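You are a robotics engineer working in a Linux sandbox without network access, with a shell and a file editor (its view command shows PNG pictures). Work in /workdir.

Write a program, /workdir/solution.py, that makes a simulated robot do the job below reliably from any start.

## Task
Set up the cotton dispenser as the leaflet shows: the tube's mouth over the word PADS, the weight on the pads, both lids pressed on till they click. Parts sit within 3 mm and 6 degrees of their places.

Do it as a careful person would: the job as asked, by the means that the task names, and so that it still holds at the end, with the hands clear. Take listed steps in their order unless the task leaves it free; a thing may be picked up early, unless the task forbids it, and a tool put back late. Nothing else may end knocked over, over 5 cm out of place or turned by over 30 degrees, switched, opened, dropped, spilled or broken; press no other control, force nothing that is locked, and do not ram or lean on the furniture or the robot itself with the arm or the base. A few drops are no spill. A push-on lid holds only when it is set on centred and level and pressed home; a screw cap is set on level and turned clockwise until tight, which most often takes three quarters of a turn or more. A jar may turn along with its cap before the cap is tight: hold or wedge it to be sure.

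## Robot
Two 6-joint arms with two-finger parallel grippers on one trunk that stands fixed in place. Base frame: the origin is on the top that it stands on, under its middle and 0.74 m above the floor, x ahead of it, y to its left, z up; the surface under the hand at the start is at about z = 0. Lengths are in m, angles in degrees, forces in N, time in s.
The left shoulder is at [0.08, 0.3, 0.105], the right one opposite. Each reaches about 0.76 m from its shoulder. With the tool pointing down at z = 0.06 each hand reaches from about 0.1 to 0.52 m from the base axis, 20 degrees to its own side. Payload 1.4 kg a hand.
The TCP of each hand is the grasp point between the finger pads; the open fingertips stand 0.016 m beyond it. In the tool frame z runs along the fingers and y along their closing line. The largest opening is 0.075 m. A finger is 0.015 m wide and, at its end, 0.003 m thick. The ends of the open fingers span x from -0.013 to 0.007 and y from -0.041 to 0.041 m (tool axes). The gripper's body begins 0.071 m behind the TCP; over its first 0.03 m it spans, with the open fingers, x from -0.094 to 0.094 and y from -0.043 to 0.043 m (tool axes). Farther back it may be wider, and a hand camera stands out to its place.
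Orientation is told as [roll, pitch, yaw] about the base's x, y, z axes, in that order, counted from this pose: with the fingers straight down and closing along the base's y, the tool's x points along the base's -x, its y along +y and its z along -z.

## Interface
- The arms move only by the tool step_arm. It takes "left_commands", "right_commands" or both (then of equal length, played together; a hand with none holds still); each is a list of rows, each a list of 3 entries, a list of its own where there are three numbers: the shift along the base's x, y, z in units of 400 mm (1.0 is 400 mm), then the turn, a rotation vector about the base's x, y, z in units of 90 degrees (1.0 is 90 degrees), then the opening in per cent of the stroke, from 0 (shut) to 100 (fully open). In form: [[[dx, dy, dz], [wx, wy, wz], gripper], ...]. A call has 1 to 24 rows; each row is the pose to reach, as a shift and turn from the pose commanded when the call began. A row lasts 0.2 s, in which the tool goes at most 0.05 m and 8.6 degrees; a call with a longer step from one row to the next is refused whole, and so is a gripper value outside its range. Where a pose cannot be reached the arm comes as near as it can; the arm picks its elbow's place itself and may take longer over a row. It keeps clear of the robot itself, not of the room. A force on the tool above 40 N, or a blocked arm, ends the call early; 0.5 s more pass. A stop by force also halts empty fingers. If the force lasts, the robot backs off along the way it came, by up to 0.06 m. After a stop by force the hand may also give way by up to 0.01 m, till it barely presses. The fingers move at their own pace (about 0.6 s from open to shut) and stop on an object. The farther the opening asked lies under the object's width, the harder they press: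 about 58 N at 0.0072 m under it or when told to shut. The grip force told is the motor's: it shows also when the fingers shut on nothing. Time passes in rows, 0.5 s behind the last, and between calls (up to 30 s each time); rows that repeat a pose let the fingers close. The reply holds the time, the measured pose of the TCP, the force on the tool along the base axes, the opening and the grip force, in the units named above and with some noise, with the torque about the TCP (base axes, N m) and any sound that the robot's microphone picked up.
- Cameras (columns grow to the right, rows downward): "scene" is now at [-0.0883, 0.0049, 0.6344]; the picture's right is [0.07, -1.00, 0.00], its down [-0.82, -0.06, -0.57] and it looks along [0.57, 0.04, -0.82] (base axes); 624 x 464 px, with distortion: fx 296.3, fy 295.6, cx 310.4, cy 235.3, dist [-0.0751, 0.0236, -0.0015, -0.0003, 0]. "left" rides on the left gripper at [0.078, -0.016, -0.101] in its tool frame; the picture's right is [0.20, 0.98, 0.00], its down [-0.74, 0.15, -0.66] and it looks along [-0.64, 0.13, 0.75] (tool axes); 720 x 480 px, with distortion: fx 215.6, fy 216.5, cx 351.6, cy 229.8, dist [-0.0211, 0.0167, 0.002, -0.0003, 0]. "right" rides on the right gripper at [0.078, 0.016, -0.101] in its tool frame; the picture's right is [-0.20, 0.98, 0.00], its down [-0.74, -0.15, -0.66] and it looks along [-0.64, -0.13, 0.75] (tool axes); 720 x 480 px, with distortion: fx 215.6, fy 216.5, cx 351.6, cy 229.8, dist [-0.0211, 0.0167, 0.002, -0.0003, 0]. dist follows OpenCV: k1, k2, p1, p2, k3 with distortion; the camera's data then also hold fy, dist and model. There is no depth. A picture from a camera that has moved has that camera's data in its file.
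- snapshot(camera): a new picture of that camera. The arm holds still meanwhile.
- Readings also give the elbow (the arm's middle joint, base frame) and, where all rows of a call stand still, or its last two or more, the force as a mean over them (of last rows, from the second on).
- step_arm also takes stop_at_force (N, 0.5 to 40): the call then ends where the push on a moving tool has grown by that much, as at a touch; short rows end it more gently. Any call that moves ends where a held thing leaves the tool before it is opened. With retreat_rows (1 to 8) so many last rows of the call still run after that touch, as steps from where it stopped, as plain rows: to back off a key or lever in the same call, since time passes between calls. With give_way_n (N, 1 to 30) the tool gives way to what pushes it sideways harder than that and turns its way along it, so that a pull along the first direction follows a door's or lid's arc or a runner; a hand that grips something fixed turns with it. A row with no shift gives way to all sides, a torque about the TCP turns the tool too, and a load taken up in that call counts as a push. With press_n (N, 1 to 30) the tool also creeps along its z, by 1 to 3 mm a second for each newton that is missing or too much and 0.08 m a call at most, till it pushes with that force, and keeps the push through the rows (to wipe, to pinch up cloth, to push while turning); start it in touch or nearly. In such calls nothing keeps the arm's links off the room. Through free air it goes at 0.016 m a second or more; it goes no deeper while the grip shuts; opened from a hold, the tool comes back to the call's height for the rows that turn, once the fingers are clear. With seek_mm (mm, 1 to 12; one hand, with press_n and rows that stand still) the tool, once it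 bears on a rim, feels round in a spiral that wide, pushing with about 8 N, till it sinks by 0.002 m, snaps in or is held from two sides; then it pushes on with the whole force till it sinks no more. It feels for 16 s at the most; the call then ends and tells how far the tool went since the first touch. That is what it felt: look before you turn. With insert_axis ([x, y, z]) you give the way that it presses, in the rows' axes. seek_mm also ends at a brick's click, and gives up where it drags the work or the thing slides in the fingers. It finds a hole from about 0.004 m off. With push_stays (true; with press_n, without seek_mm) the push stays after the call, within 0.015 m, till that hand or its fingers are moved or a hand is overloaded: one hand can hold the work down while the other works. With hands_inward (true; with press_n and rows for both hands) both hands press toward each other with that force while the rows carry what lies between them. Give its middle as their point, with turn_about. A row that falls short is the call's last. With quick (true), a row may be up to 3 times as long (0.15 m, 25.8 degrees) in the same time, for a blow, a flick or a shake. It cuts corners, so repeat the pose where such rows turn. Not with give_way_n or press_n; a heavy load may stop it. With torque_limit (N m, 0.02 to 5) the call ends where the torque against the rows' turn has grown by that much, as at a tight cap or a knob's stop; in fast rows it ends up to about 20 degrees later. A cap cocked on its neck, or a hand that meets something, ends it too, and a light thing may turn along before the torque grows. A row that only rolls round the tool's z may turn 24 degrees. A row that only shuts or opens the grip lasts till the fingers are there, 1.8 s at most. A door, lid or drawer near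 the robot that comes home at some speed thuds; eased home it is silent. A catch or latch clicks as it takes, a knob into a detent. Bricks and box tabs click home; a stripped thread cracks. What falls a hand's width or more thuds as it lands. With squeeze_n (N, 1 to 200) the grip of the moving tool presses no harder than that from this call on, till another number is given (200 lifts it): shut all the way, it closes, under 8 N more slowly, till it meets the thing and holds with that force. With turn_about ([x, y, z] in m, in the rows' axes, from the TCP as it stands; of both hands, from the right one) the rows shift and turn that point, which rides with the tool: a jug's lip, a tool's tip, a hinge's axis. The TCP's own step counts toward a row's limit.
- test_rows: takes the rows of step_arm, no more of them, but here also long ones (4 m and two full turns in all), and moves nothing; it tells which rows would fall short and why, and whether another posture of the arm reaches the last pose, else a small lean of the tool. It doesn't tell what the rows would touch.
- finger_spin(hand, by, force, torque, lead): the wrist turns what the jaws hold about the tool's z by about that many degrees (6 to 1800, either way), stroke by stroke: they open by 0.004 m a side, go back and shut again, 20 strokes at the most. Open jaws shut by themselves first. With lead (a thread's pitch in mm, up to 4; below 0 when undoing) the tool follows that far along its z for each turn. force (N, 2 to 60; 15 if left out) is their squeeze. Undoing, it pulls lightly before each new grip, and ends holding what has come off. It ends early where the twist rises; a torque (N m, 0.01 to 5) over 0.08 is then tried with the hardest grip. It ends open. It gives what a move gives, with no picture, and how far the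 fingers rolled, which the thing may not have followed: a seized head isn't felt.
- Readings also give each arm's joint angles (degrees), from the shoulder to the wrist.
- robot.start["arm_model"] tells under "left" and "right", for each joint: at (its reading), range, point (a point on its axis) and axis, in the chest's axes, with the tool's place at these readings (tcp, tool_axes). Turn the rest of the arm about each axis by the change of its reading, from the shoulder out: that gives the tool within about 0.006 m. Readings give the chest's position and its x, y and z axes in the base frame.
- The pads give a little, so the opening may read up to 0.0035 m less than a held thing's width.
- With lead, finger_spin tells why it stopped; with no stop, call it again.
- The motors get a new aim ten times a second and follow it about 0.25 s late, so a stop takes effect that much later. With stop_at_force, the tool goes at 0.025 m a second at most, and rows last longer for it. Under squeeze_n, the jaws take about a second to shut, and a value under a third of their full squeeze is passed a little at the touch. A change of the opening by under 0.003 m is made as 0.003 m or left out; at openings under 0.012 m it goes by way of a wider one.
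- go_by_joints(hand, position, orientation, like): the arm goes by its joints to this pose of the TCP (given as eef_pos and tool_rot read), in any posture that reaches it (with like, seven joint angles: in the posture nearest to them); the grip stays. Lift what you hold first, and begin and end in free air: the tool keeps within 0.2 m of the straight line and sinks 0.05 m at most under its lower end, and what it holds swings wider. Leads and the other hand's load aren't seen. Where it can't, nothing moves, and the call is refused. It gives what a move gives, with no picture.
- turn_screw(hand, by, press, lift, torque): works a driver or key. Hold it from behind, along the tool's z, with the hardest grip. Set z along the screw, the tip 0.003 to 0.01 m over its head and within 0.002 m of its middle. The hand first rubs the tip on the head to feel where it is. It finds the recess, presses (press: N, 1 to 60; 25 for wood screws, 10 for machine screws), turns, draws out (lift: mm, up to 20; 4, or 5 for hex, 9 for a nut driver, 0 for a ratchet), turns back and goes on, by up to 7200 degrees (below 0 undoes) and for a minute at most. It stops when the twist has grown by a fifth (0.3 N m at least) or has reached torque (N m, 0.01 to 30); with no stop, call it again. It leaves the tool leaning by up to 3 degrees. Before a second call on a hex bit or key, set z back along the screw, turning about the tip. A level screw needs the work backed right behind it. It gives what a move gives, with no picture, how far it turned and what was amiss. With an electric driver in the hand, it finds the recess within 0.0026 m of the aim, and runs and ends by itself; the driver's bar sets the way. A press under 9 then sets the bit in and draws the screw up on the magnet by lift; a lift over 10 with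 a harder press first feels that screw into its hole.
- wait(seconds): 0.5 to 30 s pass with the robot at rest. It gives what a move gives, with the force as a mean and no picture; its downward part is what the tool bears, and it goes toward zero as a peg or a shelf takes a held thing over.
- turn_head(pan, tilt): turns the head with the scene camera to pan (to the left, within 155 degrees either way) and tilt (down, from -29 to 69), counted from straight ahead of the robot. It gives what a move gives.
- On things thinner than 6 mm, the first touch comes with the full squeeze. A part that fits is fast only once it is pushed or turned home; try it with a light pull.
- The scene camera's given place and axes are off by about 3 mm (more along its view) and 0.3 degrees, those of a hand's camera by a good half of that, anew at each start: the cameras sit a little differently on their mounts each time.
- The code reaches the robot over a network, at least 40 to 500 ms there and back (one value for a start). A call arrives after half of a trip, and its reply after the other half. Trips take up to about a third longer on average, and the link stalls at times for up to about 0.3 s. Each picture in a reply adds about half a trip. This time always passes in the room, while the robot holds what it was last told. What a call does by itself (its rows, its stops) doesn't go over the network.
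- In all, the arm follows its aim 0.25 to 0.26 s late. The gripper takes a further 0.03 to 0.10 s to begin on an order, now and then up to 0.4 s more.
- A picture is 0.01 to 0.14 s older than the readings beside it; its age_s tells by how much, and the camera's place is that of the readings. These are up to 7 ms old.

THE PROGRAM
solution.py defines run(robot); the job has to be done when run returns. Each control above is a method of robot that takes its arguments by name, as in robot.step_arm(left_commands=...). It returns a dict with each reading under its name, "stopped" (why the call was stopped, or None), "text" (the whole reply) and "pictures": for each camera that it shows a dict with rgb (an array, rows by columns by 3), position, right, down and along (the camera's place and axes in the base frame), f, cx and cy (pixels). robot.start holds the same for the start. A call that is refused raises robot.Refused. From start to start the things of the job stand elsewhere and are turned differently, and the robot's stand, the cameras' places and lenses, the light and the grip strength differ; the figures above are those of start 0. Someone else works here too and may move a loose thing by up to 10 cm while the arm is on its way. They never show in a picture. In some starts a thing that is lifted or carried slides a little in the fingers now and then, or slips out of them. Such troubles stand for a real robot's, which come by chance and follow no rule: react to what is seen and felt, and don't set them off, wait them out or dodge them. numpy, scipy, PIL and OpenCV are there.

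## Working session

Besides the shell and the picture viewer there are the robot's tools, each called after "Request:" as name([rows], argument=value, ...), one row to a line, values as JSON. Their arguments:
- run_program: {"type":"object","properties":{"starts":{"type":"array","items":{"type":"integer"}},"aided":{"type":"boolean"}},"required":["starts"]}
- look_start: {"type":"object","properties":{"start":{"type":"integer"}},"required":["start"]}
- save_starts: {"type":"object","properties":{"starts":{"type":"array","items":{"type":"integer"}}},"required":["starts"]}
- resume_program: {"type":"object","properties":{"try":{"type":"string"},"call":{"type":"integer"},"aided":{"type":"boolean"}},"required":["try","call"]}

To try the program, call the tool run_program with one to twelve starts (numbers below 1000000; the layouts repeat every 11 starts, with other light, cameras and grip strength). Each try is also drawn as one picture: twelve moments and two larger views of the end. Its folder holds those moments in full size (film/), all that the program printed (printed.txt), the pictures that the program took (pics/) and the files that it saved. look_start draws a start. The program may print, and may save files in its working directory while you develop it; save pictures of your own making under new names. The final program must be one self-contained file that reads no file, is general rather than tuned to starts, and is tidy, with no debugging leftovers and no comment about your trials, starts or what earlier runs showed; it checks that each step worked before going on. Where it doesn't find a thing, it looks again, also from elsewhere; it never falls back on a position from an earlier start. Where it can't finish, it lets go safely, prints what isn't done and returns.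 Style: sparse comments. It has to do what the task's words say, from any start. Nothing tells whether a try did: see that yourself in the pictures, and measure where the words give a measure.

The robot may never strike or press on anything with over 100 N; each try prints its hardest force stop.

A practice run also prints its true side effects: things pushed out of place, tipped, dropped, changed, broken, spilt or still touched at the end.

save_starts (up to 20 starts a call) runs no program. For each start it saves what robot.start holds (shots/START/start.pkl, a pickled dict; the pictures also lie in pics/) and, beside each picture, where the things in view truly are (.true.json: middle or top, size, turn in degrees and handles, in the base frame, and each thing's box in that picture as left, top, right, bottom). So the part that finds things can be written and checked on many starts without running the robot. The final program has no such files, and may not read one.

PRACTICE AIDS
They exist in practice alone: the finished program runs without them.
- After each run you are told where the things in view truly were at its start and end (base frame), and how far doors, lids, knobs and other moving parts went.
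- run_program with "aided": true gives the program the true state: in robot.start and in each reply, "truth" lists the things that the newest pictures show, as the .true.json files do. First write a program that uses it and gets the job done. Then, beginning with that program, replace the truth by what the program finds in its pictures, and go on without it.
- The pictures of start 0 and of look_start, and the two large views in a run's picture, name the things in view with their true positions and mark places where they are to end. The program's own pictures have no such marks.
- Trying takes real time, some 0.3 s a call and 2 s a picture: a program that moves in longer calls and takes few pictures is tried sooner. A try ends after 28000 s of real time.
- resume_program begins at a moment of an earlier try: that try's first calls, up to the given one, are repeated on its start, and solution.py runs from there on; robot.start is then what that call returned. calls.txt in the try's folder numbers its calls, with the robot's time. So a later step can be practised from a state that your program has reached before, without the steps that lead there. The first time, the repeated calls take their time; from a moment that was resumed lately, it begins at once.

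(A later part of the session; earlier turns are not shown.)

```bash
cd /workdir && wc -l src/*.py && cat src/k_scout.py
```

```text
  110 src/a_geom.py
  119 src/b_shape.py
  130 src/c_parts.py
  229 src/d_view.py
  116 src/e_kin.py
  121 src/f_world.py
  130 src/g_arm.py
  196 src/h_sight.py
  245 src/i_plan.py
   60 src/j_hands.py
  157 src/k_scout.py
  245 src/l_job.py
 1858 total
# ---------------------------------------------------------------- keeping track of the parts

NUDGED = sigmas(4, 0.1, 0.05, 4)
SLIPPED = np.array([1.2 * MM, 0.2 * MM, 1.2 * MM, 0.4 * DEG, 3 * DEG, 0.4 * DEG])
SEARCH_ORDER = (BLOCK, TONER, BUDS, ROUND_LID, SQUARE_LID, PADS, TUBE, JAR, WEIGHT)


class Scout:
    """Finds the parts, and finds them again when they have moved."""

    def __init__(self, robot, world, sight, planner, hands):
        self.robot, self.world, self.sight, self.planner, self.hands = robot, world, sight, planner, hands
        self.shunned = {part: [] for part in SEARCH_ORDER}  # places where a find did not bear a closer look
        self.lost = {}  # where a part was when it dropped or vanished
        self.backdrops = []  # scene pictures from before that
        self.sure = set()  # seen again from close by
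        self.plain = set()  # not too faint for the scene camera

    def slack(self, part):
        """Covariance of what may have happened to the part unnoticed."""
        world = self.world
        if world.parent[part] is None:
            return world.jolt(part, NUDGED)
        if world.parent[part] is part.home:
            return world.jolt(part, sigmas(1.5, min(12, (part.entry - part.seat[2, 3]) / MM / 2), 3, 3))
        A = adjoint(inv(world.value[part]) @ frame(TIP / 2))
        return A * SLIPPED ** 2 @ A.T + world.jolt(part, sigmas(0, 0.3 * (part.height - part.grip.tip) / MM, 0, 2))

    def sees(self, view, part):
        seen = self.sight.observe(view, part, self.slack(part), part in self.sure)
        far = np.linalg.norm(self.world.middle(part) - self.world.pose(view.name)[:3, 3])
        telling = far < 0.34 or (view.name == 'scene' and part in self.plain)
        if seen and view.name == 'scene':
            self.plain.add(part)
        elif seen and far < (0.5 if part in (*LIDS, BUDS, TONER) else 0.36):
            self.sure.add(part)
        return seen if seen or telling else None

    def doubt(self, part):
        self.sure.discard(part)
        self.plain.discard(part)

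    def search(self, view, part, around=None):
        """Looks for the part on the table, or only around a point; first on its home if it fell there."""
        self.doubt(part)
        poses, shunned = stances(part), self.shunned[part] * (view.name == 'scene')
        astray = part in (BUDS, TONER) and (part in self.lost or self.planner.whim)
        area = self.planner.table(0.1 if astray else 0.005)
        if around is not None:
            area = np.clip(around[:2] + [[-0.12], [0.12]], *area)
        if part in self.lost and part.home in self.world.value:
            rim = apply(self.world.pose(part.home), np.r_[part.seat[:2, 3], part.entry])
            if np.hypot(*(rim - self.lost[part])[:2]) < 0.06 and self.sight.search(
                    view, part, [raised(T, rim[2]) for T in poses], rim[:2] + [[-0.03], [0.03]], shunned):
                return True
            poses += fallen_stances(part, bool(view.stale.any() or self.planner.whim))
        return self.sight.search(view, part, poses, area, shunned)

    def track(self, view, part):
        """Like sees, for a loose part; if it is gone, it is looked for round about."""
        seen = self.sees(view, part)
        if seen is False:
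            middle = self.world.middle(part)
            if part in self.sure:
                self.lost[part] = middle
            self.search(view, part, middle)
        return seen

    def loose_parts(self):
        return [part for part in SEARCH_ORDER if part in self.world.value and self.world.parent[part] is None]

    def review(self, camera):
        view = self.sight.take(camera)
        for part in self.loose_parts():
            self.track(view, part)
        return view

    def view_of(self, point, hands=SIDES, ignore=()):
        arm, T = self.planner.viewpoint(hands, np.r_[point[:2], max(point[2] - 0.06, 0)], ignore)
        arm.grip(STROKE)
        self.hands.travel(arm, T)
        return self.review(arm.hand)

    def look(self, arm, part):
        """Updates the block, the part and its home from the hand's camera; whether the part shows."""
        world, view = self.world, self.sight.take(arm.hand)
        if self.sees(view, BLOCK) is False and self.track(self.sight.take('scene'), BLOCK) is False:
            raise Trouble('the block has moved')
        if world.parent[part] is not None:
            if part.home is not BLOCK:
                self.sight.observe(view, part.home)
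            return self.sees(view, part)
        seen = self.track(view, part)
        if seen is False:
            raise Trouble(f'the {part.name} is not where it was')
        if seen and lean_of(world.pose(part)) < 45 * DEG and self.sight.face(view, part):
            raise Trouble(f'the {part.name} faces another way')
        return seen

    def confirm(self, part):
        """Takes a close look at a part in doubt, and forgets it unless it is there."""
        for _ in range(2):
            if part in self.loose_parts() and part not in self.sure:
                with suppress(Trouble):
                    view = self.view_of(self.world.middle(part), ignore=[part])
                    if part in self.sure:
                        self.sight.face(view, part, part in self.lost)
        if part in self.loose_parts() and part not in self.sure:
            self.shunned[part] = self.shunned[part][-3:] + [self.world.pose(part)[:2, 3]]
            self.world.forget(part)
        return part in self.world.value

    def views(self, part):
        """Pictures from ever more places, each of where the part is likeliest after those before."""
        group = STEPS[:4] if part in STEPS[:4] else STEPS[4:]
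        hints = [self.world.middle(other) for other in group if other in self.world.value] or [(0.35, 0, 0)]
        spots = self.planner.open_table(part, 0.13, 0.5, 0.03, 0.03)
        apart = np.linalg.norm(spots[:, None] - spots, axis=2)
        odds = np.exp(-np.linalg.norm((spots - self.lost.get(part, np.mean(hints, 0)))[:, :2], axis=1) / 0.2)
        self.hands.park()
        view = self.review('scene')
        for backdrop in self.backdrops * (part in self.lost):
            view.compare(backdrop)
        yield view
        odds *= (0.6 if part in (TUBE, JAR) else 0.25) ** self.sight.reveals(view, part, spots)
        for _ in range(10):
            k = np.argmax(odds * ((apart < 0.1) @ odds))
            odds[apart[k] < 0.05] *= 0.1
            with suppress(Trouble):
                view = self.view_of(spots[k])
                odds *= 0.05 ** self.sight.reveals(view, part, spots, 0.4)
                yield view
        self.hands.park()
        for pan in (30, -30, 0):
            self.robot.turn_head(pan=pan, tilt=58)
            yield self.sight.take('scene')

    def find(self, part):
        if not self.confirm(part) and not any(self.search(view, part) and self.confirm(part) for view in self.views(part)):
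            raise Trouble(f'the {part.name} is nowhere to be seen')

    def survey(self):
        """Maps the table, calibrates each arm on the block, and makes sure of every part."""
        sight, planner, view = self.sight, self.planner, self.sight.take('scene')
        self.backdrops = [view, view]
        planner.wall = sight.find_line(view, 1, (0.39, 0.9), -MIXES[BRIGHT], 10) or planner.wall
        planner.tape = sight.find_line(view, 1, (-0.6, 0), MIXES[BAMBOO], 6) or planner.tape
        for part in (*LEAFLETS, *SEARCH_ORDER):
            if part not in self.world.value:
                sight.search(view, part, stances(part), BACK_OF_TABLE if part in LEAFLETS else planner.table())
        self.find(BLOCK)
        for hand in SIDES:
            self.view_of(self.world.middle(BLOCK), [hand])
        for part in STEPS[::-1]:
            self.find(part)
```

```bash
cd /workdir && cat src/h_sight.py
```

```text
# ---------------------------------------------------------------- looking

RESTING = sigmas(10, 0.25, 0.1, 12)
LYING = sigmas(10, 1, 1.5, 12)
PROPPED = sigmas(10, 4, 7, 12)
BACK_OF_TABLE = np.array([[0.42, -0.75], [0.7, 0.45]])
MODEL_ERROR = np.diag(sigmas(0.12, 0.2, 0.1, 0.15) ** 2)


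def stances(part):
    if part in LEAFLETS:
        return [upright(0, 0, 0, a * DEG) @ LEAFLET_STANCE for a in range(-108, -71, 3)]
    step = {BLOCK: 6, TUBE: 30, TONER: 30}.get(part, 11.25) * DEG
    return [upright(0, 0, 0, a) for a in np.arange(0, max(part.period - 0.01, 0.01), step)]


def fallen_stances(part, propped):
    """How a dropped part may come to rest: fallen over, and also propped on something if asked."""
    low = part.height < 0.04
    poses = [raised(T, BLOCK.height) for T in stances(part)[::2]] * propped
    for lean in np.r_[part.leans / DEG, ((15,) if low else (70, 110) if part is TONER else (70,)) * propped].round():
        period = {90: 180, 180: 90}.get(lean, 360) if part in TWO_ENDED else 360
        poses += [upright(0, 0, 0, a * DEG) @ part.leaning(lean * DEG) for a in range(0, period, 24 if low else 12)]
    return poses


def freedom(part, T):
    """How far a part that seems to rest at T may be off that pose."""
    if part in LEAFLETS:
        return sigmas(10, 5, 2, 3)
    if T[2, 3] < MM:
        return RESTING
    return LYING if np.abs(lean_of(T) - part.leans).min() < 3 * DEG else PROPPED


def end_for_end(part):
    return frame(UP * part.height, spin(0, np.pi))


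class Sight:
    """Takes pictures and feeds what they show to the filter."""

    def __init__(self, robot, world, arms):
        self.robot, self.world, self.arms = robot, world, arms

    def take(self, camera):
        return self.prepare(View(camera, self.robot.snapshot(camera=camera)['pictures'][camera]))

    def prepare(self, view):
        world = self.world
        if view.name == 'scene':
            world.told['scene'] = view.told
        else:
            self.arms[view.name].sync(view.told @ inv(world.told[view.name]))
        back = inv(world.pose(view.name))
        around = unit(np.array([d for d in product((-1, 0, 1), repeat=3) if any(d)]))
        for hand, arm in self.arms.items():
            q, stand = arm.q + world.offset(hand), back @ world.stand(hand)
            view.cover(apply(stand, np.vstack([ROOTS[hand] - UP * dz + around * 0.042 for dz in (0, 0.075)])))
            centres, radii = balls(hand, q[None], arm.width)
            if hand == view.name:
                centres, radii = centres[:, UPPER_ARM], radii[UPPER_ARM]
                view.cover(apply(stand @ upright(*ROOTS[hand], q[0]) @ frame(LINKS[0], spin(1, q[1])), BRACKET))
                for hull in gripper_hulls(arm.width):
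                    view.cover(apply(back @ world.pose(arm.tool), hull))
            for centre, radius in zip(centres[0], radii):
                view.cover(apply(stand, centre + around * max(0.95 * radius, 0.014)))
        return view

    def find_fingers(self, view):
        """Calibrates a hand camera against the fingers in its picture."""
        arm = self.arms[view.name]
        M, H = self.world.relative(view.name, arm.tool)
        fit = view.fit(finger_shape(arm.width), M, H @ self.world.cov @ H.T + MODEL_ERROR, masked=False)
        if fit and fit.quality > 0.6:
            self.world.update(H, fit.info, fit.pull, MODEL_ERROR)

    def find_line(self, view, axis, span, mix, half):
        """Where a line on the table that stands out in the colour mix crosses an axis, or None."""
        far, along = np.arange(*span, 0.003), np.arange(-0.05, 0.55, 0.005)
        P = np.zeros((len(far), len(along), 3))
        P[..., axis], P[..., 1 - axis] = far[:, None], along
        P = apply(inv(self.world.pose(view.name)), P)
        uv = view.project(P)
        tone = np.where(view.shows(P, uv), np.log(view.sample(uv) + 1) @ mix, np.nan)
        ridge = tone[half:-half] - np.maximum(tone[:-2 * half], tone[2 * half:])
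        ridge = np.nan_to_num(ridge.clip(-0.1, 0.15)).mean(1)
        return far[half + ridge.argmax()] if ridge.max() > 0.015 else None

    def screens(self, view, part):
        back = inv(self.world.pose(view.name))
        return [(other.screen, back @ self.world.pose(other)) for other in self.world.parts()
                if other is not part and (other.shape.solids or other is not part.home)]

    def share(self, view, part, M):
        """How much of the part's outline nothing hides."""
        shape = part.shape_at(self.world.pose(view.name) @ M)
        return len(view.outline(shape, M, self.screens(view, part))) / max(len(view.outline(shape, M, framed=False)), 1)

    def reveals(self, view, part, spots, reach=np.inf):
        """How much of the part the picture would show at each of the spots on the table."""
        corners = np.r_[np.eye(3), -np.eye(3)[:2]] * [0.02, 0.02, part.height / 2]
        P = apply(inv(self.world.pose(view.name)), (spots[:, None] + corners).reshape(-1, 3))
        seen = view.shows(P, view.project(P)) & (np.linalg.norm(P, axis=1) < reach)
        for other, pose in self.screens(view, part):
            seen &= ~other.hides(inv(pose)[:3, 3], apply(inv(pose), P))
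        return seen.reshape(len(spots), -1).mean(1)

    def observe(self, view, part, slack=None, sure=False):
        """Whether the part shows where it is believed to be; None if the picture can't tell.

        slack is the covariance of a disturbance that it may or may not have met.
        A part that has been made sure of before needs less proof.
        """
        world, screens, shape = self.world, self.screens(view, part), part.shape_at(self.world.pose(part))
        M, H = world.relative(view.name, part)
        share, fixed = self.share(view, part, M), part is BLOCK or isinstance(world.parent[part], Part)
        if share < (0.12 if fixed else 0.6 if view.name == 'scene' else 0.3):
            return None
        proof = 0.8 * shape.proof if view.name == 'scene' else min(shape.proof, 0.34) if sure else shape.proof
        prior = H @ world.cov @ H.T + 4 * MODEL_ERROR
        fit = view.fit(shape, M, prior, screens)
        if slack is not None and not (fixed and fit and fit.quality > 0.4):
            loose = view.fit(shape, M, prior + slack, screens)
            if loose and loose.quality > proof and (not fit or loose.quality > fit.quality + 0.04 or fit.strain > 14):
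                world.loosen(part, slack)
                fit = loose
        if not fit or fit.quality < 0.7 * proof or fit.strain > 40:
            return False if len(view.outline(shape, M, screens)) > 24 else None
        if fit.quality < proof:
            return None
        world.update(H, fit.info, fit.pull, MODEL_ERROR * max(1.0, (np.linalg.norm(M[:3, 3]) / 0.2) ** 2))
        return True

    def shortlist(self, part, poses):
        """The first few poses that differ, cut through nothing, and touch something if they need a prop."""
        others = [(other.body, inv(self.world.pose(other))) for other in self.world.parts() if other is not part]
        kept = []
        for T in poses:
            if len(kept) < 12 and sum(np.linalg.norm((T - K)[:3, 3]) + abs(T - K)[2, 2] / 10 < 0.02 for K in kept) < 2:
                gap = min((depth_into(body, apply(back @ T, part.hull)).min() for body, back in others), default=1)
                if part not in STEPS or -0.009 < gap < (0.012 if freedom(part, T) is PROPPED else 9):
                    kept.append(T)
        return kept

    def candidates(self, view, part, poses, area):
        """Scores and poses of the part's fits to what other parts don't explain, best first."""
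        world, camera, covered = self.world, self.world.pose(view.name), view.covered.copy()
        view.covered |= view.stale
        perch = max(T[2, 3] * (lean_of(T) < DEG) for T in poses)
        for other in world.parts():
            props = perch > 0.02 if other is BLOCK else perch > 0.05 and world.parent[other] is not None
            if other is not part and not props:
                view.cover(apply(inv(camera) @ world.pose(other), other.hull), 1)
        found = []
        for rank, T in enumerate(self.shortlist(part, view.scan(part, camera, poses, area))):
            shape, M = part.shape_at(T, True), inv(camera) @ T
            A = adjoint(frame(UP * part.height / 2, T[:3, :3].T))
            prior = A * sigmas(4, 4, max(0.7, freedom(part, T)[3] / DEG), 12 if part in STEPS else 3) ** 2 @ A.T
            fit = view.fit(shape, M, prior) if rank < 5 else view.refine(shape, M, prior, M)
            if fit and fit.count > 20:
                seen, whole = (view.outline(shape, fit.pose, framed=f)[:, 11].sum() + 1 for f in (True, False))
                score = (view.support(shape, fit.pose) + 2 * fit.quality * seen) / 3 / max(seen, 0.7 * whole)
                found.append((score - 0.003 * fit.strain - max(shape.proof - 0.05, 0.3), T))
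        view.covered = covered
        return sorted(found, key=lambda f: -f[0])

    def face(self, view, part, upset=False):
        """Tries the part in all poses with the same outline; True if it fits better in another one."""
        T, M = self.world.pose(part), self.world.relative(view.name, part)[0]
        turns = upright(0, 0, 0, np.arange(-12, 348, 6) * DEG if part in (TUBE, TONER) else np.zeros(5))
        if part in (TUBE, JAR) and (upset or lean_of(T) > 45 * DEG):
            turns = np.r_[turns, turns @ end_for_end(part)]
        support = [view.support(part.shape, M @ turn, 0.4 * (part is not JAR)) for turn in turns]
        if max(support) > max(support[:5]) + 2:
            self.enter(view, part, T @ turns[np.argmax(support)])
            return True
        return False

    def enter(self, view, part, T):
        self.world.put(part, T, np.zeros(6))
        self.world.loosen(part, self.world.jolt(part, freedom(part, T), part.height / 2))
        return self.observe(view, part)

    def search(self, view, part, poses, area, shunned=()):
        """Looks for the part on the table, and enters it if it is found."""
        before = self.world.save()
        for score, T in self.candidates(view, part, poses, area):
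            if score > 0 and all(np.hypot(*(T[:2, 3] - spot)) > 0.012 for spot in shunned):
                if self.enter(view, part, T):
                    self.face(view, part)
                    return True
                self.world.restore(before)
        return False
```

```bash
cd /workdir && cat src/l_job.py
```

```text
# ---------------------------------------------------------------- the job

class Job:
    def __init__(self, robot):
        self.robot, self.world = robot, World()
        self.arms = {hand: Arm(robot, hand, self.world) for hand in SIDES}
        self.sight = Sight(robot, self.world, self.arms)
        self.planner = Planner(self.world, self.arms)
        self.hands = Hands(self.world, self.arms, self.planner)
        self.scout = Scout(robot, self.world, self.sight, self.planner, self.hands)
        self.heard = {}  # how many clicks there had been when a part was picked up

    def begin(self):
        for hand, arm in self.arms.items():
            self.sight.find_fingers(View(hand, self.robot.start['pictures'][hand]))
            lift = [self.planner.via(hand, arm.q, arm.pose[2, 3] + dz) for dz in (0.02, 0.04, 0.06, 0.08)]
            arm.follow(lift + [PARKED])
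        self.persist(self.scout.survey)

    def pick(self, part, plan):
        world, hands, arm = self.world, self.hands, plan.arm

        def grasp(lift=0.0):
            return raised(world.pose(part) @ plan.grasp, lift)

        arm.hold, self.heard[part] = plan.grip, self.clicks()
        arm.grip(gape(arm.hold.width))
        hands.travel(arm, grasp(hover(part)))
        seen = self.scout.look(arm, part)
        hands.slide(arm, grasp(6 * MM))
        if not self.scout.look(arm, part) and not seen:
            self.scout.doubt(part)
            raise Trouble(f'the {part.name} does not show between the fingers')
        hands.trim(arm, arm.tool, grasp(), sigmas(0.9 if arm.hold.width < 0.03 else 1.4, 1, 3, 2.5))
        hands.lower(arm, arm.tool, grasp(), 2 * MM)
        arm.grip(0, part.squeeze)
        if not arm.grips():
            self.scout.doubt(part)
            raise Trouble(f'the fingers did not close on the {part.name}')
        world.attach(part, arm.tool)
        world.loosen(part, world.jolt(part, sigmas(1, 0.3, 0.7, 2), arm.hold.tip))
        hands.rise(arm, hover(part))

    def set_down(self, arm, part, spot):
        world, hands = self.world, self.hands
        hands.travel(arm, raised(spot, 0.025) @ inv(world.value[part]))
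        self.scout.look(arm, part)
        hands.slide(arm, raised(spot, 4 * MM) @ inv(world.value[part]))
        hands.lower(arm, part, spot, MM)
        arm.grip(gape(arm.width))
        world.attach(part, None)
        world.loosen(part, world.jolt(part, sigmas(1.5, 3, 3, 2)))
        if lean_of(spot) < 60 * DEG:
            world.assume(None, part, righted(world.pose(part)), RESTING)
        if part in self.scout.lost:
            self.scout.lost[part] = world.middle(part)
            self.scout.doubt(part)
        hands.rise(arm, hover(part))

    def enter(self, arm, part, turn):
        """Aims the held part at its home's opening and lowers it in; False if it catches on the rim."""
        world, hands = self.world, self.hands

        def goal(height):
            return world.pose(part.home) @ upright(*part.seat[:2, 3], height, turn)

        def tool(height):
            return goal(height) @ inv(world.value[part])

        tolerance = sigmas(0.5 * part.play / MM, 1, 1.6, 0.9 if part.period == 90 * DEG else 1.8 if part.period else 8)
        hands.travel(arm, tool(part.entry + 0.015))
        for k in range(5):
            if self.scout.look(arm, part) is False:
                raise Trouble(f'the {part.name} does not show in the fingers')
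            if not 2 * MM < self.level(part) - part.entry < 8 * MM:
                hands.slide(arm, tool(part.entry + 5.5 * MM))
                hands.trim(arm, part, goal(part.entry), tolerance)
            elif hands.trim(arm, part, goal(part.entry), tolerance, 1.1 + 0.2 * k):
                break
        if hands.lower(arm, part, goal(part.entry - 4.5 * MM), 2 * MM) > 2.5 * MM:
            return False
        for height in sorted({max(sunk(part), part.entry - 0.015), sunk(part)}, reverse=True):
            if self.level(part) > height + 6 * MM:
                hands.slide(arm, tool(height), free=False)
            if hands.lower(arm, part, goal(height), 1.8 * MM) > 5 * MM:
                return False
        self.scout.look(arm, part)
        if self.level(part) > sunk(part) + 3.5 * MM:
            return False
        for k in range(4 if part is BUDS else 0):  # no wall guides the sheaf: it lands where it is let go
            if hands.trim(arm, part, goal(self.level(part)), sigmas(0.6, 1, 1.2, 30), 1 + 0.2 * k):
                break
            self.scout.look(arm, part)
        return True

    def insert(self, arm, part, turn):
        for _ in range(3):
            if self.enter(arm, part, turn):
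                break
            self.hands.rise(arm, 0.012 + max(part.entry - self.level(part), 0))
        else:
            raise Trouble(f'the {part.name} does not go into the {part.home.name}')
        arm.grip(part.grip.width + 8 * MM)
        self.settle(part)
        self.hands.rise(arm, max(part.height, part.entry - sunk(part)) - part.grip.tip + 0.02)
        self.scout.look(arm, part)

    def settle(self, part):
        """Takes it that a part let go in its home has dropped onto its seat."""
        self.world.attach(part, part.home)
        seat = part.seat @ upright(0, 0, 0, yaw_of(self.world.value[part]))
        self.world.put(part, seat, sigmas(0.6 * part.play / MM, 1.5, 0.5, 2), part.home)

    def level(self, part):
        """Height of the part's foot in its home; infinite unless it is over the opening."""
        place = self.world.relative(part.home, part)[0][:3, 3]
        return place[2] if np.hypot(*(place - part.seat[:3, 3])[:2]) < 0.025 else np.inf

    def seated(self, part):
        if part not in self.world.value or self.world.parent[part] is not part.home:
            return False
        T = inv(part.seat) @ self.world.value[part]
        return T[2, 3] < 4 * MM and lean_of(T) < 5 * DEG and abs(wrap(yaw_of(T), part.period or DEG)) < 4.5 * DEG

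    def clicks(self):
        return sum(arm.clicks for arm in self.arms.values())

    def fast(self, part):
        return part not in LIDS or self.clicks() > self.heard[part]

    def install(self, part):
        scout = self.scout
        for _ in range(4):
            if self.seated(part):
                return
            view = scout.review('scene')
            for other in scout.loose_parts():
                scout.confirm(other)
            scout.find(BLOCK)
            scout.find(part)
            scout.backdrops[1:] = [view]
            plan = self.planner.next_move(part)
            self.pick(part, plan)
            if plan.spot is None:
                self.insert(plan.arm, part, plan.turn)
            else:
                self.set_down(plan.arm, part, plan.spot @ upright(0, 0, 0, plan.turn))
        raise Trouble(f'the {part.name} does not sit right')

    def press(self, lid):
        """Bears down on the knob with the shut fingertips, ever harder, till the lid clicks."""
        world, hands = self.world, self.hands

        def knob():
            return apply(world.pose(lid), UP * lid.height)

        def lever(hand):
            _, joints, axes = skeleton(hand, world.aim(hand, poses))
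            return (np.cross(axes, knob() - joints)[..., 3:, 2] ** 2).sum(-1) / 0.01 ** 2

        corner = np.where(TILTS > 0, -5.5, 5)[:, None, None] * MM * ATTITUDES[..., 0] + ATTITUDES @ TIP
        poses = frame(knob() - corner, ATTITUDES)
        arm, T = self.planner.best(SIDES, poses, 0, [lid, lid.home], (0, 0.02), lever)
        T = frame(-knob()) @ T
        arm.grip(0)
        hands.travel(arm, frame(knob() + UP * 0.02) @ T)
        if not self.scout.look(arm, lid) or not self.seated(lid):
            raise Trouble(f'the {lid.name} does not lie level')
        hands.slide(arm, frame(knob() + UP * 7 * MM) @ T)
        hands.trim(arm, arm.tool, frame(knob()) @ T, sigmas(1, 1, 3, 5))
        hands.lower(arm, arm.tool, frame(knob()) @ T, 2 * MM)
        for push in (9, 14, 19, 24, 29):
            arm.bow(0.3 * DEG, push)
            if self.fast(lid):
                return hands.rise(arm, 0.025)
        raise Trouble(f'the {lid.name} did not click')

    def step(self, part):
        self.install(part)
        if not self.fast(part):
            self.press(part)

    def follow_drop(self, arm, part):
        """Looks whether a part that slipped out has landed in its home; if not, it must be searched for."""
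        above = self.level(part) - part.entry
        self.scout.lost[part] = self.world.middle(part)
        self.settle(part)
        landed = above < -2 * MM
        try:
            self.hands.rise(arm, 0.04)
            arm.grip(STROKE)
            landed = (above < 0.04 and self.scout.look(arm, part)) or landed
        finally:
            if not landed:
                self.world.forget(part)

    def recover(self):
        """Frees the hands and takes them out of the way."""
        for arm in self.arms.values():
            arm.rest()
            part = arm.load()
            if part and arm.grips():
                self.hands.rise(arm, 0.02 + max(part.entry - self.level(part), 0))
                self.set_down(arm, part, self.planner.rest_for(arm, part))
            elif part:
                self.follow_drop(arm, part)
            elif arm.pose[2, 3] < 0.22:
                if arm.opening == 0 and arm.width > 3 * MM:
                    arm.grip(arm.width + 0.012)
                self.hands.rise(arm, 0.05)
        self.hands.park()

    def persist(self, action, *args, tries=12):
        """Recovers and tries again after each trouble, unless it is the same one over and over."""
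        setbacks = []
        while len(setbacks) < tries and (len(setbacks) < 4 or len(set(setbacks[-4:])) > 1):
            try:
                self.planner.whim = 1.5 * max(len(setbacks) - 1, 0)
                if setbacks:
                    self.recover()
                return action(*args)
            except Trouble as trouble:
                print(f'Setback: {trouble}.')
                setbacks.append(str(trouble))
        raise Trouble(setbacks[-1])

    def work(self):
        self.begin()
        for part in STEPS:
            self.persist(self.step, part)

    def undone(self):
        return [part.name for part in STEPS if not (self.seated(part) and self.fast(part))]


def run(robot):
    job = Job(robot)
    with suppress(Trouble):
        job.work()
    with suppress(Trouble):
        job.persist(job.recover, tries=3)
    if job.undone():
        print('Not done:', ', '.join(job.undone()) + '.')
```

```bash
cd /workdir && cat src/i_plan.py src/j_hands.py
```

```text
# ---------------------------------------------------------------- planning

PARKED = np.array([0, -38, -8, -50, 0, 0]) * DEG
ATTITUDES = pointing(YAWS, TILTS[:, None])
CLUTTER = ((0.03, 0.035), (0.17, 0.125))  # what stands beyond the tape: how far from it, how high
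REGRASP = 3.0
Transfer = namedtuple('Transfer', 'cost arm grip grasp turn spot')


def gape(width):
    return min(width + 24 * MM, STROKE)


def hover(part):
    """How far above its grasp the hand is clear of the part."""
    return part.height - part.grip.tip + 0.025


def sunk(part):
    """Height of the part's foot in its home when the fingers let go; wide grips can't follow it in."""
    return max(part.seat[2, 3], part.entry - part.grip.tip + (-15 if part is WEIGHT else 3) * MM)


def righted(T):
    """The pose in which a part comes to rest that is let go on the table at T."""
    return upright(*T[:2, 3], 0, yaw_of(T)) if lean_of(T) < 60 * DEG else T


def depth_into(body, P):
    """Signed distance of points from a part's solids."""
    best = np.inf
    for hx, hy, z0, z1 in body:
        x, y, z = np.abs(P[..., 0]), np.abs(P[..., 1]), np.abs(P[..., 2] - (z0 + z1) / 2) - (z1 - z0) / 2
        d = np.array([x - hx, y - hy, z] if hy else [np.hypot(x, y) - hx, z])
        best = np.minimum(best, np.linalg.norm(d.clip(0), axis=0) + np.minimum(d.max(0), 0))
    return best


class Planner:
    """Chooses postures and ways that keep clear of everything known."""

    def __init__(self, world, arms):
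        self.world, self.arms, self.wall, self.tape = world, arms, 0.7, -0.55
        self.whim, self.dice = 0.0, np.random.default_rng(0)  # so that a failed grasp isn't tried for ever

    def table(self, past_tape=0.005):
        return np.array([[0.06, self.tape - past_tape], [0.62, self.wall]])

    def clearance(self, hand, q, width, ignore=(), load=None):
        """Least distance for each posture; load holds the points of a carried part in the tool frame."""
        world = self.world
        P, radii = balls(hand, q + world.offset(hand), width)
        P = apply(world.stand(hand), P)
        if load is not None:
            P, radii = np.concatenate([apply(world.reach(hand, q), load), P], 1), np.r_[np.zeros(len(load)), radii]
        gaps = [P[..., 2] + 0.01, self.wall - P[..., 1], np.hypot(P[..., 0], P[..., 1]) - 0.045]
        for part in world.parts():
            if part not in ignore and world.parent[part] != (hand, 'tool'):
                gaps.append(depth_into(part.body, apply(inv(world.pose(part)), P)))
        other = next(side for side in SIDES if side != hand)
        centres, sizes = balls(other, PARKED[None], STROKE)
        gaps += [np.linalg.norm(P - c, axis=-1) - r - 0.04 for c, r in zip(centres[0, :-2:3], sizes[:-2:3])]
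        gaps.append(depth_into([(0.062, 0, -0.2, 0.07), (0.045, 0.12, -0.2, -0.03)], P - ROOTS[other]))
        gaps += [np.hypot((P[..., 1] - self.tape + far).clip(0), (P[..., 2] - high).clip(0)) + 0.01 for far, high in CLUTTER]
        return (np.min(gaps, 0) - radii).min(1)

    def cost(self, hand, poses, width, ignore=(), lifts=(0,)):
        """How awkward each tool pose is, with the ways straight up from it; inf if it won't do."""
        q = self.world.aim(hand, raised(poses.reshape(-1, 4, 4), np.array(lifts)[:, None]))
        slack = leeway(q).min(0)
        able = (slack > 2.5 * DEG) & (q[..., 2].min(0) > -60 * DEG)
        cost = np.full(len(slack), np.inf)
        if able.any():
            gap = np.min([self.clearance(hand, level[able], width, ignore) for level in q], 0)
            room = np.min([elbow_room(hand, level[able], width) for level in q], 0)
            cost[able] = (((q[0, able, 4:] / [50 * DEG, 70 * DEG]) ** 2).sum(1)
                          + (q[0, able, 1].clip(0) / (55 * DEG)) ** 4
                          + ((q[:, able, 2].min(0) + 40 * DEG).clip(None, 0) / (10 * DEG)) ** 2
                          + ((10 * DEG - slack[able]).clip(0) / (3.5 * DEG)) ** 2
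                          + np.where(room > 2 * MM, ((0.016 - room).clip(0) / 0.004) ** 2, np.inf)
                          + np.where(gap > 2 * MM, ((0.022 - gap).clip(0) / 0.005) ** 2, np.inf))
        return cost.reshape(poses.shape[:-2])

    def blindness(self, hand, poses, point, ignore):
        """A cost for each tool pose from which the shoulder or other parts stand in the camera's view."""
        world = self.world
        eyes = (poses @ world.told[hand])[..., :3, 3]
        share = np.linspace(0.3, 0.7, 5).reshape(-1, *[1] * (eyes.ndim - 1))
        P = eyes + share[..., None] * (point - eyes)
        free = [depth_into(part.body, apply(inv(world.pose(part)), P)) for part in world.parts() if part not in ignore]
        free.append(depth_into([(0.055, 0, -0.2, 0.03)], P - ROOTS[hand]))
        return ((0.06 - (np.min(free, 0) / share).min(0)).clip(0) / 0.02) ** 2

    def ease(self, part, grip, T, width, rise=0.0, ignore=()):
        """Cost of each grasp of the part at T, by hand, tilt and yaw."""
        poses, clear = T @ grip.grasps, hover(part)
        level = np.abs(poses[..., 2, 1]) < (0.1 if lean_of(T) > 30 * DEG else 0.4)
        costs = np.full((2, *level.shape), np.inf)
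        for cost, hand in zip(costs, SIDES):
            cost[level] = self.cost(hand, poses[level], width, [part, *ignore], (0, clear / 2, max(clear, rise)))
        return costs

    def taking(self, part, grip, start):
        G, middle = grip.grasps, apply(start, UP * part.height / 2)
        costs = self.ease(part, grip, start, gape(grip.width)) + grip.costs
        for cost, hand in zip(costs, SIDES):
            cost += self.blindness(hand, start @ G, middle, [part, BLOCK])
            cost += self.whim * (self.dice.random(grip.costs.shape) + self.dice.random())
            if part is TONER:  # its turn shows only in the label
                cost += (((G @ self.world.told[hand])[..., 1, 3] - 0.02).clip(0) / 0.025) ** 2
        return costs

    def homing(self, part):
        entry, depth = self.world.pose(part.home) @ upright(*part.seat[:2, 3], part.entry), part.entry - sunk(part)
        costs = self.ease(part, part.grip, raised(entry, -depth), part.grip.width + 8 * MM, depth + 0.015,
                          [part.home] * (part.home is not BLOCK))
        ignore = [part, part.home, BLOCK, PADS, WEIGHT, BUDS]
        return costs + [self.blindness(hand, entry @ part.grip.grasps, entry[:3, 3], ignore) for hand in SIDES]

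    def transfer(self, part, grip, take, give, spot=None):
        """The grasp that costs least at both ends, where the part's symmetry leaves its turn free."""
        step = 1 if grip.lean and part.period > np.pi else max(1, round(part.period / YAWS[1]))
        total = sum(cost.reshape(2, len(grip.costs), -1, step).min(2) for cost in (take, give))
        total = total[..., :1] if part.period == 90 * DEG else total
        h, t, k = np.unravel_index(total.argmin(), total.shape)
        i, j = (k + step * cost[h, t, k::step].argmin() for cost in (take, give))
        return Transfer(total[h, t, k], self.arms[list(SIDES)[h]], grip, grip.grasps[t, i], YAWS[j] - YAWS[i], spot)

    def open_table(self, part, near, far, border, room):
        """A grid of points on the table that leave room to the arms' feet and to all other parts."""
        across = np.arange(self.tape + border, self.wall - border - 0.04, 0.04)
        P = np.array(list(product(np.arange(near, far, 0.04), across, [0.01])))
        gaps = [depth_into(other.body, apply(inv(self.world.pose(other)), P))
                for other in self.world.parts() if other is not part]
        return P[np.min(gaps + [np.hypot(*(P - root)[:, :2].T) - 0.06 for root in ROOTS.values()], 0) > room]

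    def free_spots(self, part, grip, turns):
        """Poses on the table in which the grip can leave the part."""
        P = self.open_table(part, 0.2, 0.46, 0.06, 0.04 + max(part.radius, part.height / 2 if grip.lean else 0))
        return np.array([upright(x, y, 0, yaw) @ part.leaning(grip.lean) for x, y, _ in P for yaw in turns])

    def next_move(self, part):
        """The transfer home, or one to a spot on the table from which that is handier."""
        start, home = self.world.pose(part), self.homing(part)

        def leaving(grip, spot):
            return self.ease(part, grip, spot, gape(grip.width))

        def onward(T):
            give = home
            if lean_of(T) > 45 * DEG:
                give = np.full(home.shape, 3 * REGRASP) + leaving(part.grip, upright(*T[:2, 3])).min(2, keepdims=True)
            return self.transfer(part, part.grip, self.taking(part, part.grip, T), give)

        best = onward(start)
        least = best.cost - REGRASP if lean_of(start) < 45 * DEG else np.inf
        for grip in part.grips_at(start):
            take = self.taking(part, grip, start)
            turns = YAWS[::12] if grip.lean or part.period > np.pi else YAWS[:12:6] if part.period else [0]
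            for spot in self.free_spots(part, grip, turns):
                total = 3 * np.linalg.norm((spot - start)[:2, 3])
                if total + take.min() + 0.3 < least:
                    first = self.transfer(part, grip, take, leaving(grip, spot), spot)
                    total += first.cost
                    if total + 0.3 < least and (total := total + onward(righted(spot)).cost) < least:
                        best, least = first, total
        if np.isinf(least):
            raise Trouble(f'no arm can bring the {part.name} to its place')
        return best

    def rest_for(self, arm, part):
        """A spot on the table where the arm can put down the part as it holds it."""
        spots = self.free_spots(part, arm.hold, YAWS[::3])
        far = np.linalg.norm(spots[:, :2, 3] - self.world.pose(part)[:2, 3], axis=1)
        hold = self.world.value[part]
        return self.best([arm.hand], spots @ inv(hold), gape(arm.width), [part], (0, 0.03), lambda hand: 5 * far)[1] @ hold

    def best(self, hands, poses, width, ignore=(), lifts=(0,), bias=lambda hand: 0):
        """The handiest arm and pose among the tool poses."""
        costs = np.array([(self.cost(hand, poses, width, ignore, lifts) + bias(hand)).ravel() for hand in hands])
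        h, i = np.unravel_index(costs.argmin(), costs.shape)
        if np.isinf(costs[h, i]):
            raise Trouble('no arm reaches the place')
        return self.arms[list(hands)[h]], poses.reshape(-1, 4, 4)[i]

    def viewpoint(self, hands, point, ignore=()):
        """An arm and a new pose from which its camera sees a point on the table."""
        far = (np.array([[0.175], [0.11]]) / np.cos(TILTS))[..., None]
        poses = frame(point - ATTITUDES[..., 2] * far[..., None], ATTITUDES)
        cost = ((TILTS[:, None] - 10 * DEG) / (25 * DEG)) ** 2 + ((far - 0.175) / 0.05) ** 2
        cost = cost + self.whim * np.cos(YAWS - self.dice.choice(YAWS))

        def bias(hand):
            same = np.linalg.norm((poses @ self.world.told[hand] - self.world.pose(hand))[..., :3, 3], axis=-1) < 0.05
            return cost + 2 * same + self.blindness(hand, poses, point, [BLOCK, *ignore])

        return self.best(hands, poses, STROKE, bias=bias)

    def line(self, arm, T):
        """Postures along the straight way to a tool pose."""
        start = self.world.pose(arm.tool)
        way = untwist(inv(start) @ T)
        path = self.world.aim(arm.hand, np.array([start @ twist(way * t) for t in np.linspace(0.125, 1, 8)]))
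        if leeway(path).min() < min(0.0, leeway(arm.q) - DEG):
            raise Trouble(f'the {arm.hand} arm has no straight way to its goal')
        return path

    def via(self, hand, q, height, band=(0, 1)):
        """A posture like q with the tool at the given height, drawn into a band round the shoulder."""
        T = forward(hand, q)
        out = (T[:3, 3] - ROOTS[hand]) * [1, 1, 0]
        point = ROOTS[hand] * [1, 1, 0] + unit(out) * np.clip(np.linalg.norm(out), *band) + UP * height
        leans = spin(2, q[0]) @ spin(1, -np.arange(0, 60, 2) * DEG) @ spin(2, -q[0])
        postures = inverse(hand, frame(point, leans @ T[:3, :3]))
        able = leeway(postures) > 4 * DEG
        return postures[able.argmax()] if able.any() else q

    def route(self, arm, goal):
        """Postures along a way to the goal posture."""
        world, hand = self.world, arm.hand
        if leeway(goal) < 0:
            raise Trouble(f'the goal is beyond the reach of the {hand} arm')
        load = arm.load() and apply(world.value[arm.load()], arm.load().hull)
        heights = forward(hand, np.array([arm.q, goal]))[:, 2, 3]
        ways = [[arm.q, goal]]
        for rise, band in product((0.02, 0.05, 0.08, 0.12, 0.16, 0.21), ((0, 1), (0.22, 0.4), (0.25, 0.3))):
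            stops = [self.via(hand, q, max(z, heights.min() + rise), band) for q, z in zip(ways[0], heights)]
            ways.append([arm.q, *stops, goal])
        rated = []
        for stops in ways:
            path = np.vstack([np.linspace(a, b, int(np.abs(b - a).max() / (2.5 * DEG)) + 2)[1:]
                              for a, b in zip(stops, stops[1:])])
            T = world.reach(hand, path)
            low = apply(T, TIP[None] if load is None else load)[..., 2].min(1)
            gap = np.minimum(self.clearance(hand, path, arm.width, load=load), elbow_room(hand, path, arm.width) + 0.002)
            length = np.linalg.norm(np.diff(T[:, :3, 3], axis=0), axis=1).sum()
            if gap.min() > min(0.006, gap[0] - 0.002, gap[-1] - 0.002):
                risk = 300 * ((0.035 - gap).clip(0) ** 2).sum() + 50 * ((0.05 - low).clip(0) ** 2).sum()
                rated.append((length + risk, path))
        for _, path in sorted(rated, key=lambda way: way[0])[:8]:
            if arm.can_reach(path[::-(len(path) // 8 + 1)][::-1]):
                return path
        raise Trouble(f'the {hand} arm finds no free way')


# ---------------------------------------------------------------- moving the hands

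class Hands:
    """Moves a tool, or the part in it, to poses of the filter's world. One arm is out at a time."""

    SCATTER = np.array([0.09, 0, 0.3, 0.2, 0.08, 0.15]) * DEG

    def __init__(self, world, arms, planner):
        self.world, self.arms, self.planner = world, arms, planner

    def park(self, but=None):
        for arm in self.arms.values():
            if arm is not but and np.abs(arm.q - PARKED).max() > 5 * DEG:
                arm.follow(self.planner.route(arm, PARKED), 0.04)

    def travel(self, arm, T):
        self.park(but=arm)
        arm.follow(self.planner.route(arm, self.world.aim(arm.hand, T)), 0.025 if arm.load() else 0.035)

    def slide(self, arm, T, free=True):
        arm.follow(self.planner.line(arm, T), 0.012 if free else 0.006, free)

    def rise(self, arm, height):
        z = arm.pose[2, 3]
        arm.follow([self.planner.via(arm.hand, arm.q, z + height * t) for t in (0.25, 0.5, 0.75, 1)], 0.012)

    def miss(self, arm, key, goal):
        """How far the tool or the held part is from the goal, and how each joint would move it."""
        T = self.world.pose(key)
        J = jacobian(arm.hand, arm.q + self.world.offset(arm.hand), (inv(self.world.pose(arm.tool)) @ T)[:3, 3])
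        return np.r_[(goal - T)[:3, 3], rotvec(goal[:3, :3] @ T[:3, :3].T)], J

    def trim(self, arm, key, goal, tolerance, lenience=1.3):
        """Sets the other joints so that the shoulder alone leads to the goal. True if they were set."""
        for stroke in range(8):
            error, J = self.miss(arm, key, goal)
            weigh = (np.eye(6) - np.outer(J[:, 1] / J[2, 1], np.eye(6)[2])) / tolerance[:, None]
            error, J = weigh @ error, weigh @ J
            worst = max(np.hypot(*error[:2]), np.hypot(*error[3:5]), abs(error[5]))
            if worst < (0.8 + 0.1 * stroke if stroke else lenience):
                break
            options = []
            for joints in (list(c) for n in range(1, 6) for c in combinations((0, 2, 3, 4, 5), n)):
                turn, A = np.zeros(6), J[:, joints]
                turn[joints] = np.linalg.solve(A.T @ A + np.eye(len(joints)) / (3 * DEG) ** 2, A.T @ error)
                left = np.r_[error - J @ turn, turn / (3 * DEG)]
                options.append((left @ left + 0.3 * np.linalg.norm(A * self.SCATTER[joints]), turn))
            turn = min(options, key=lambda option: option[0])[1]
            arm.stroke(arm.q + turn, (turn != 0) * np.where(arm.heading, arm.heading, 1))
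        return stroke == 0

    def lower(self, arm, key, goal, slack):
        """Turns the shoulder till the goal's height is near or something bears; gives the rest."""
        for extra in (0.1 * DEG, 0.35 * DEG, 0.6 * DEG):
            error, J = self.miss(arm, key, goal)
            if -error[2] > slack:
                arm.bow(error[2] / J[2, 1] + extra)
        return -self.miss(arm, key, goal)[0][2]
```

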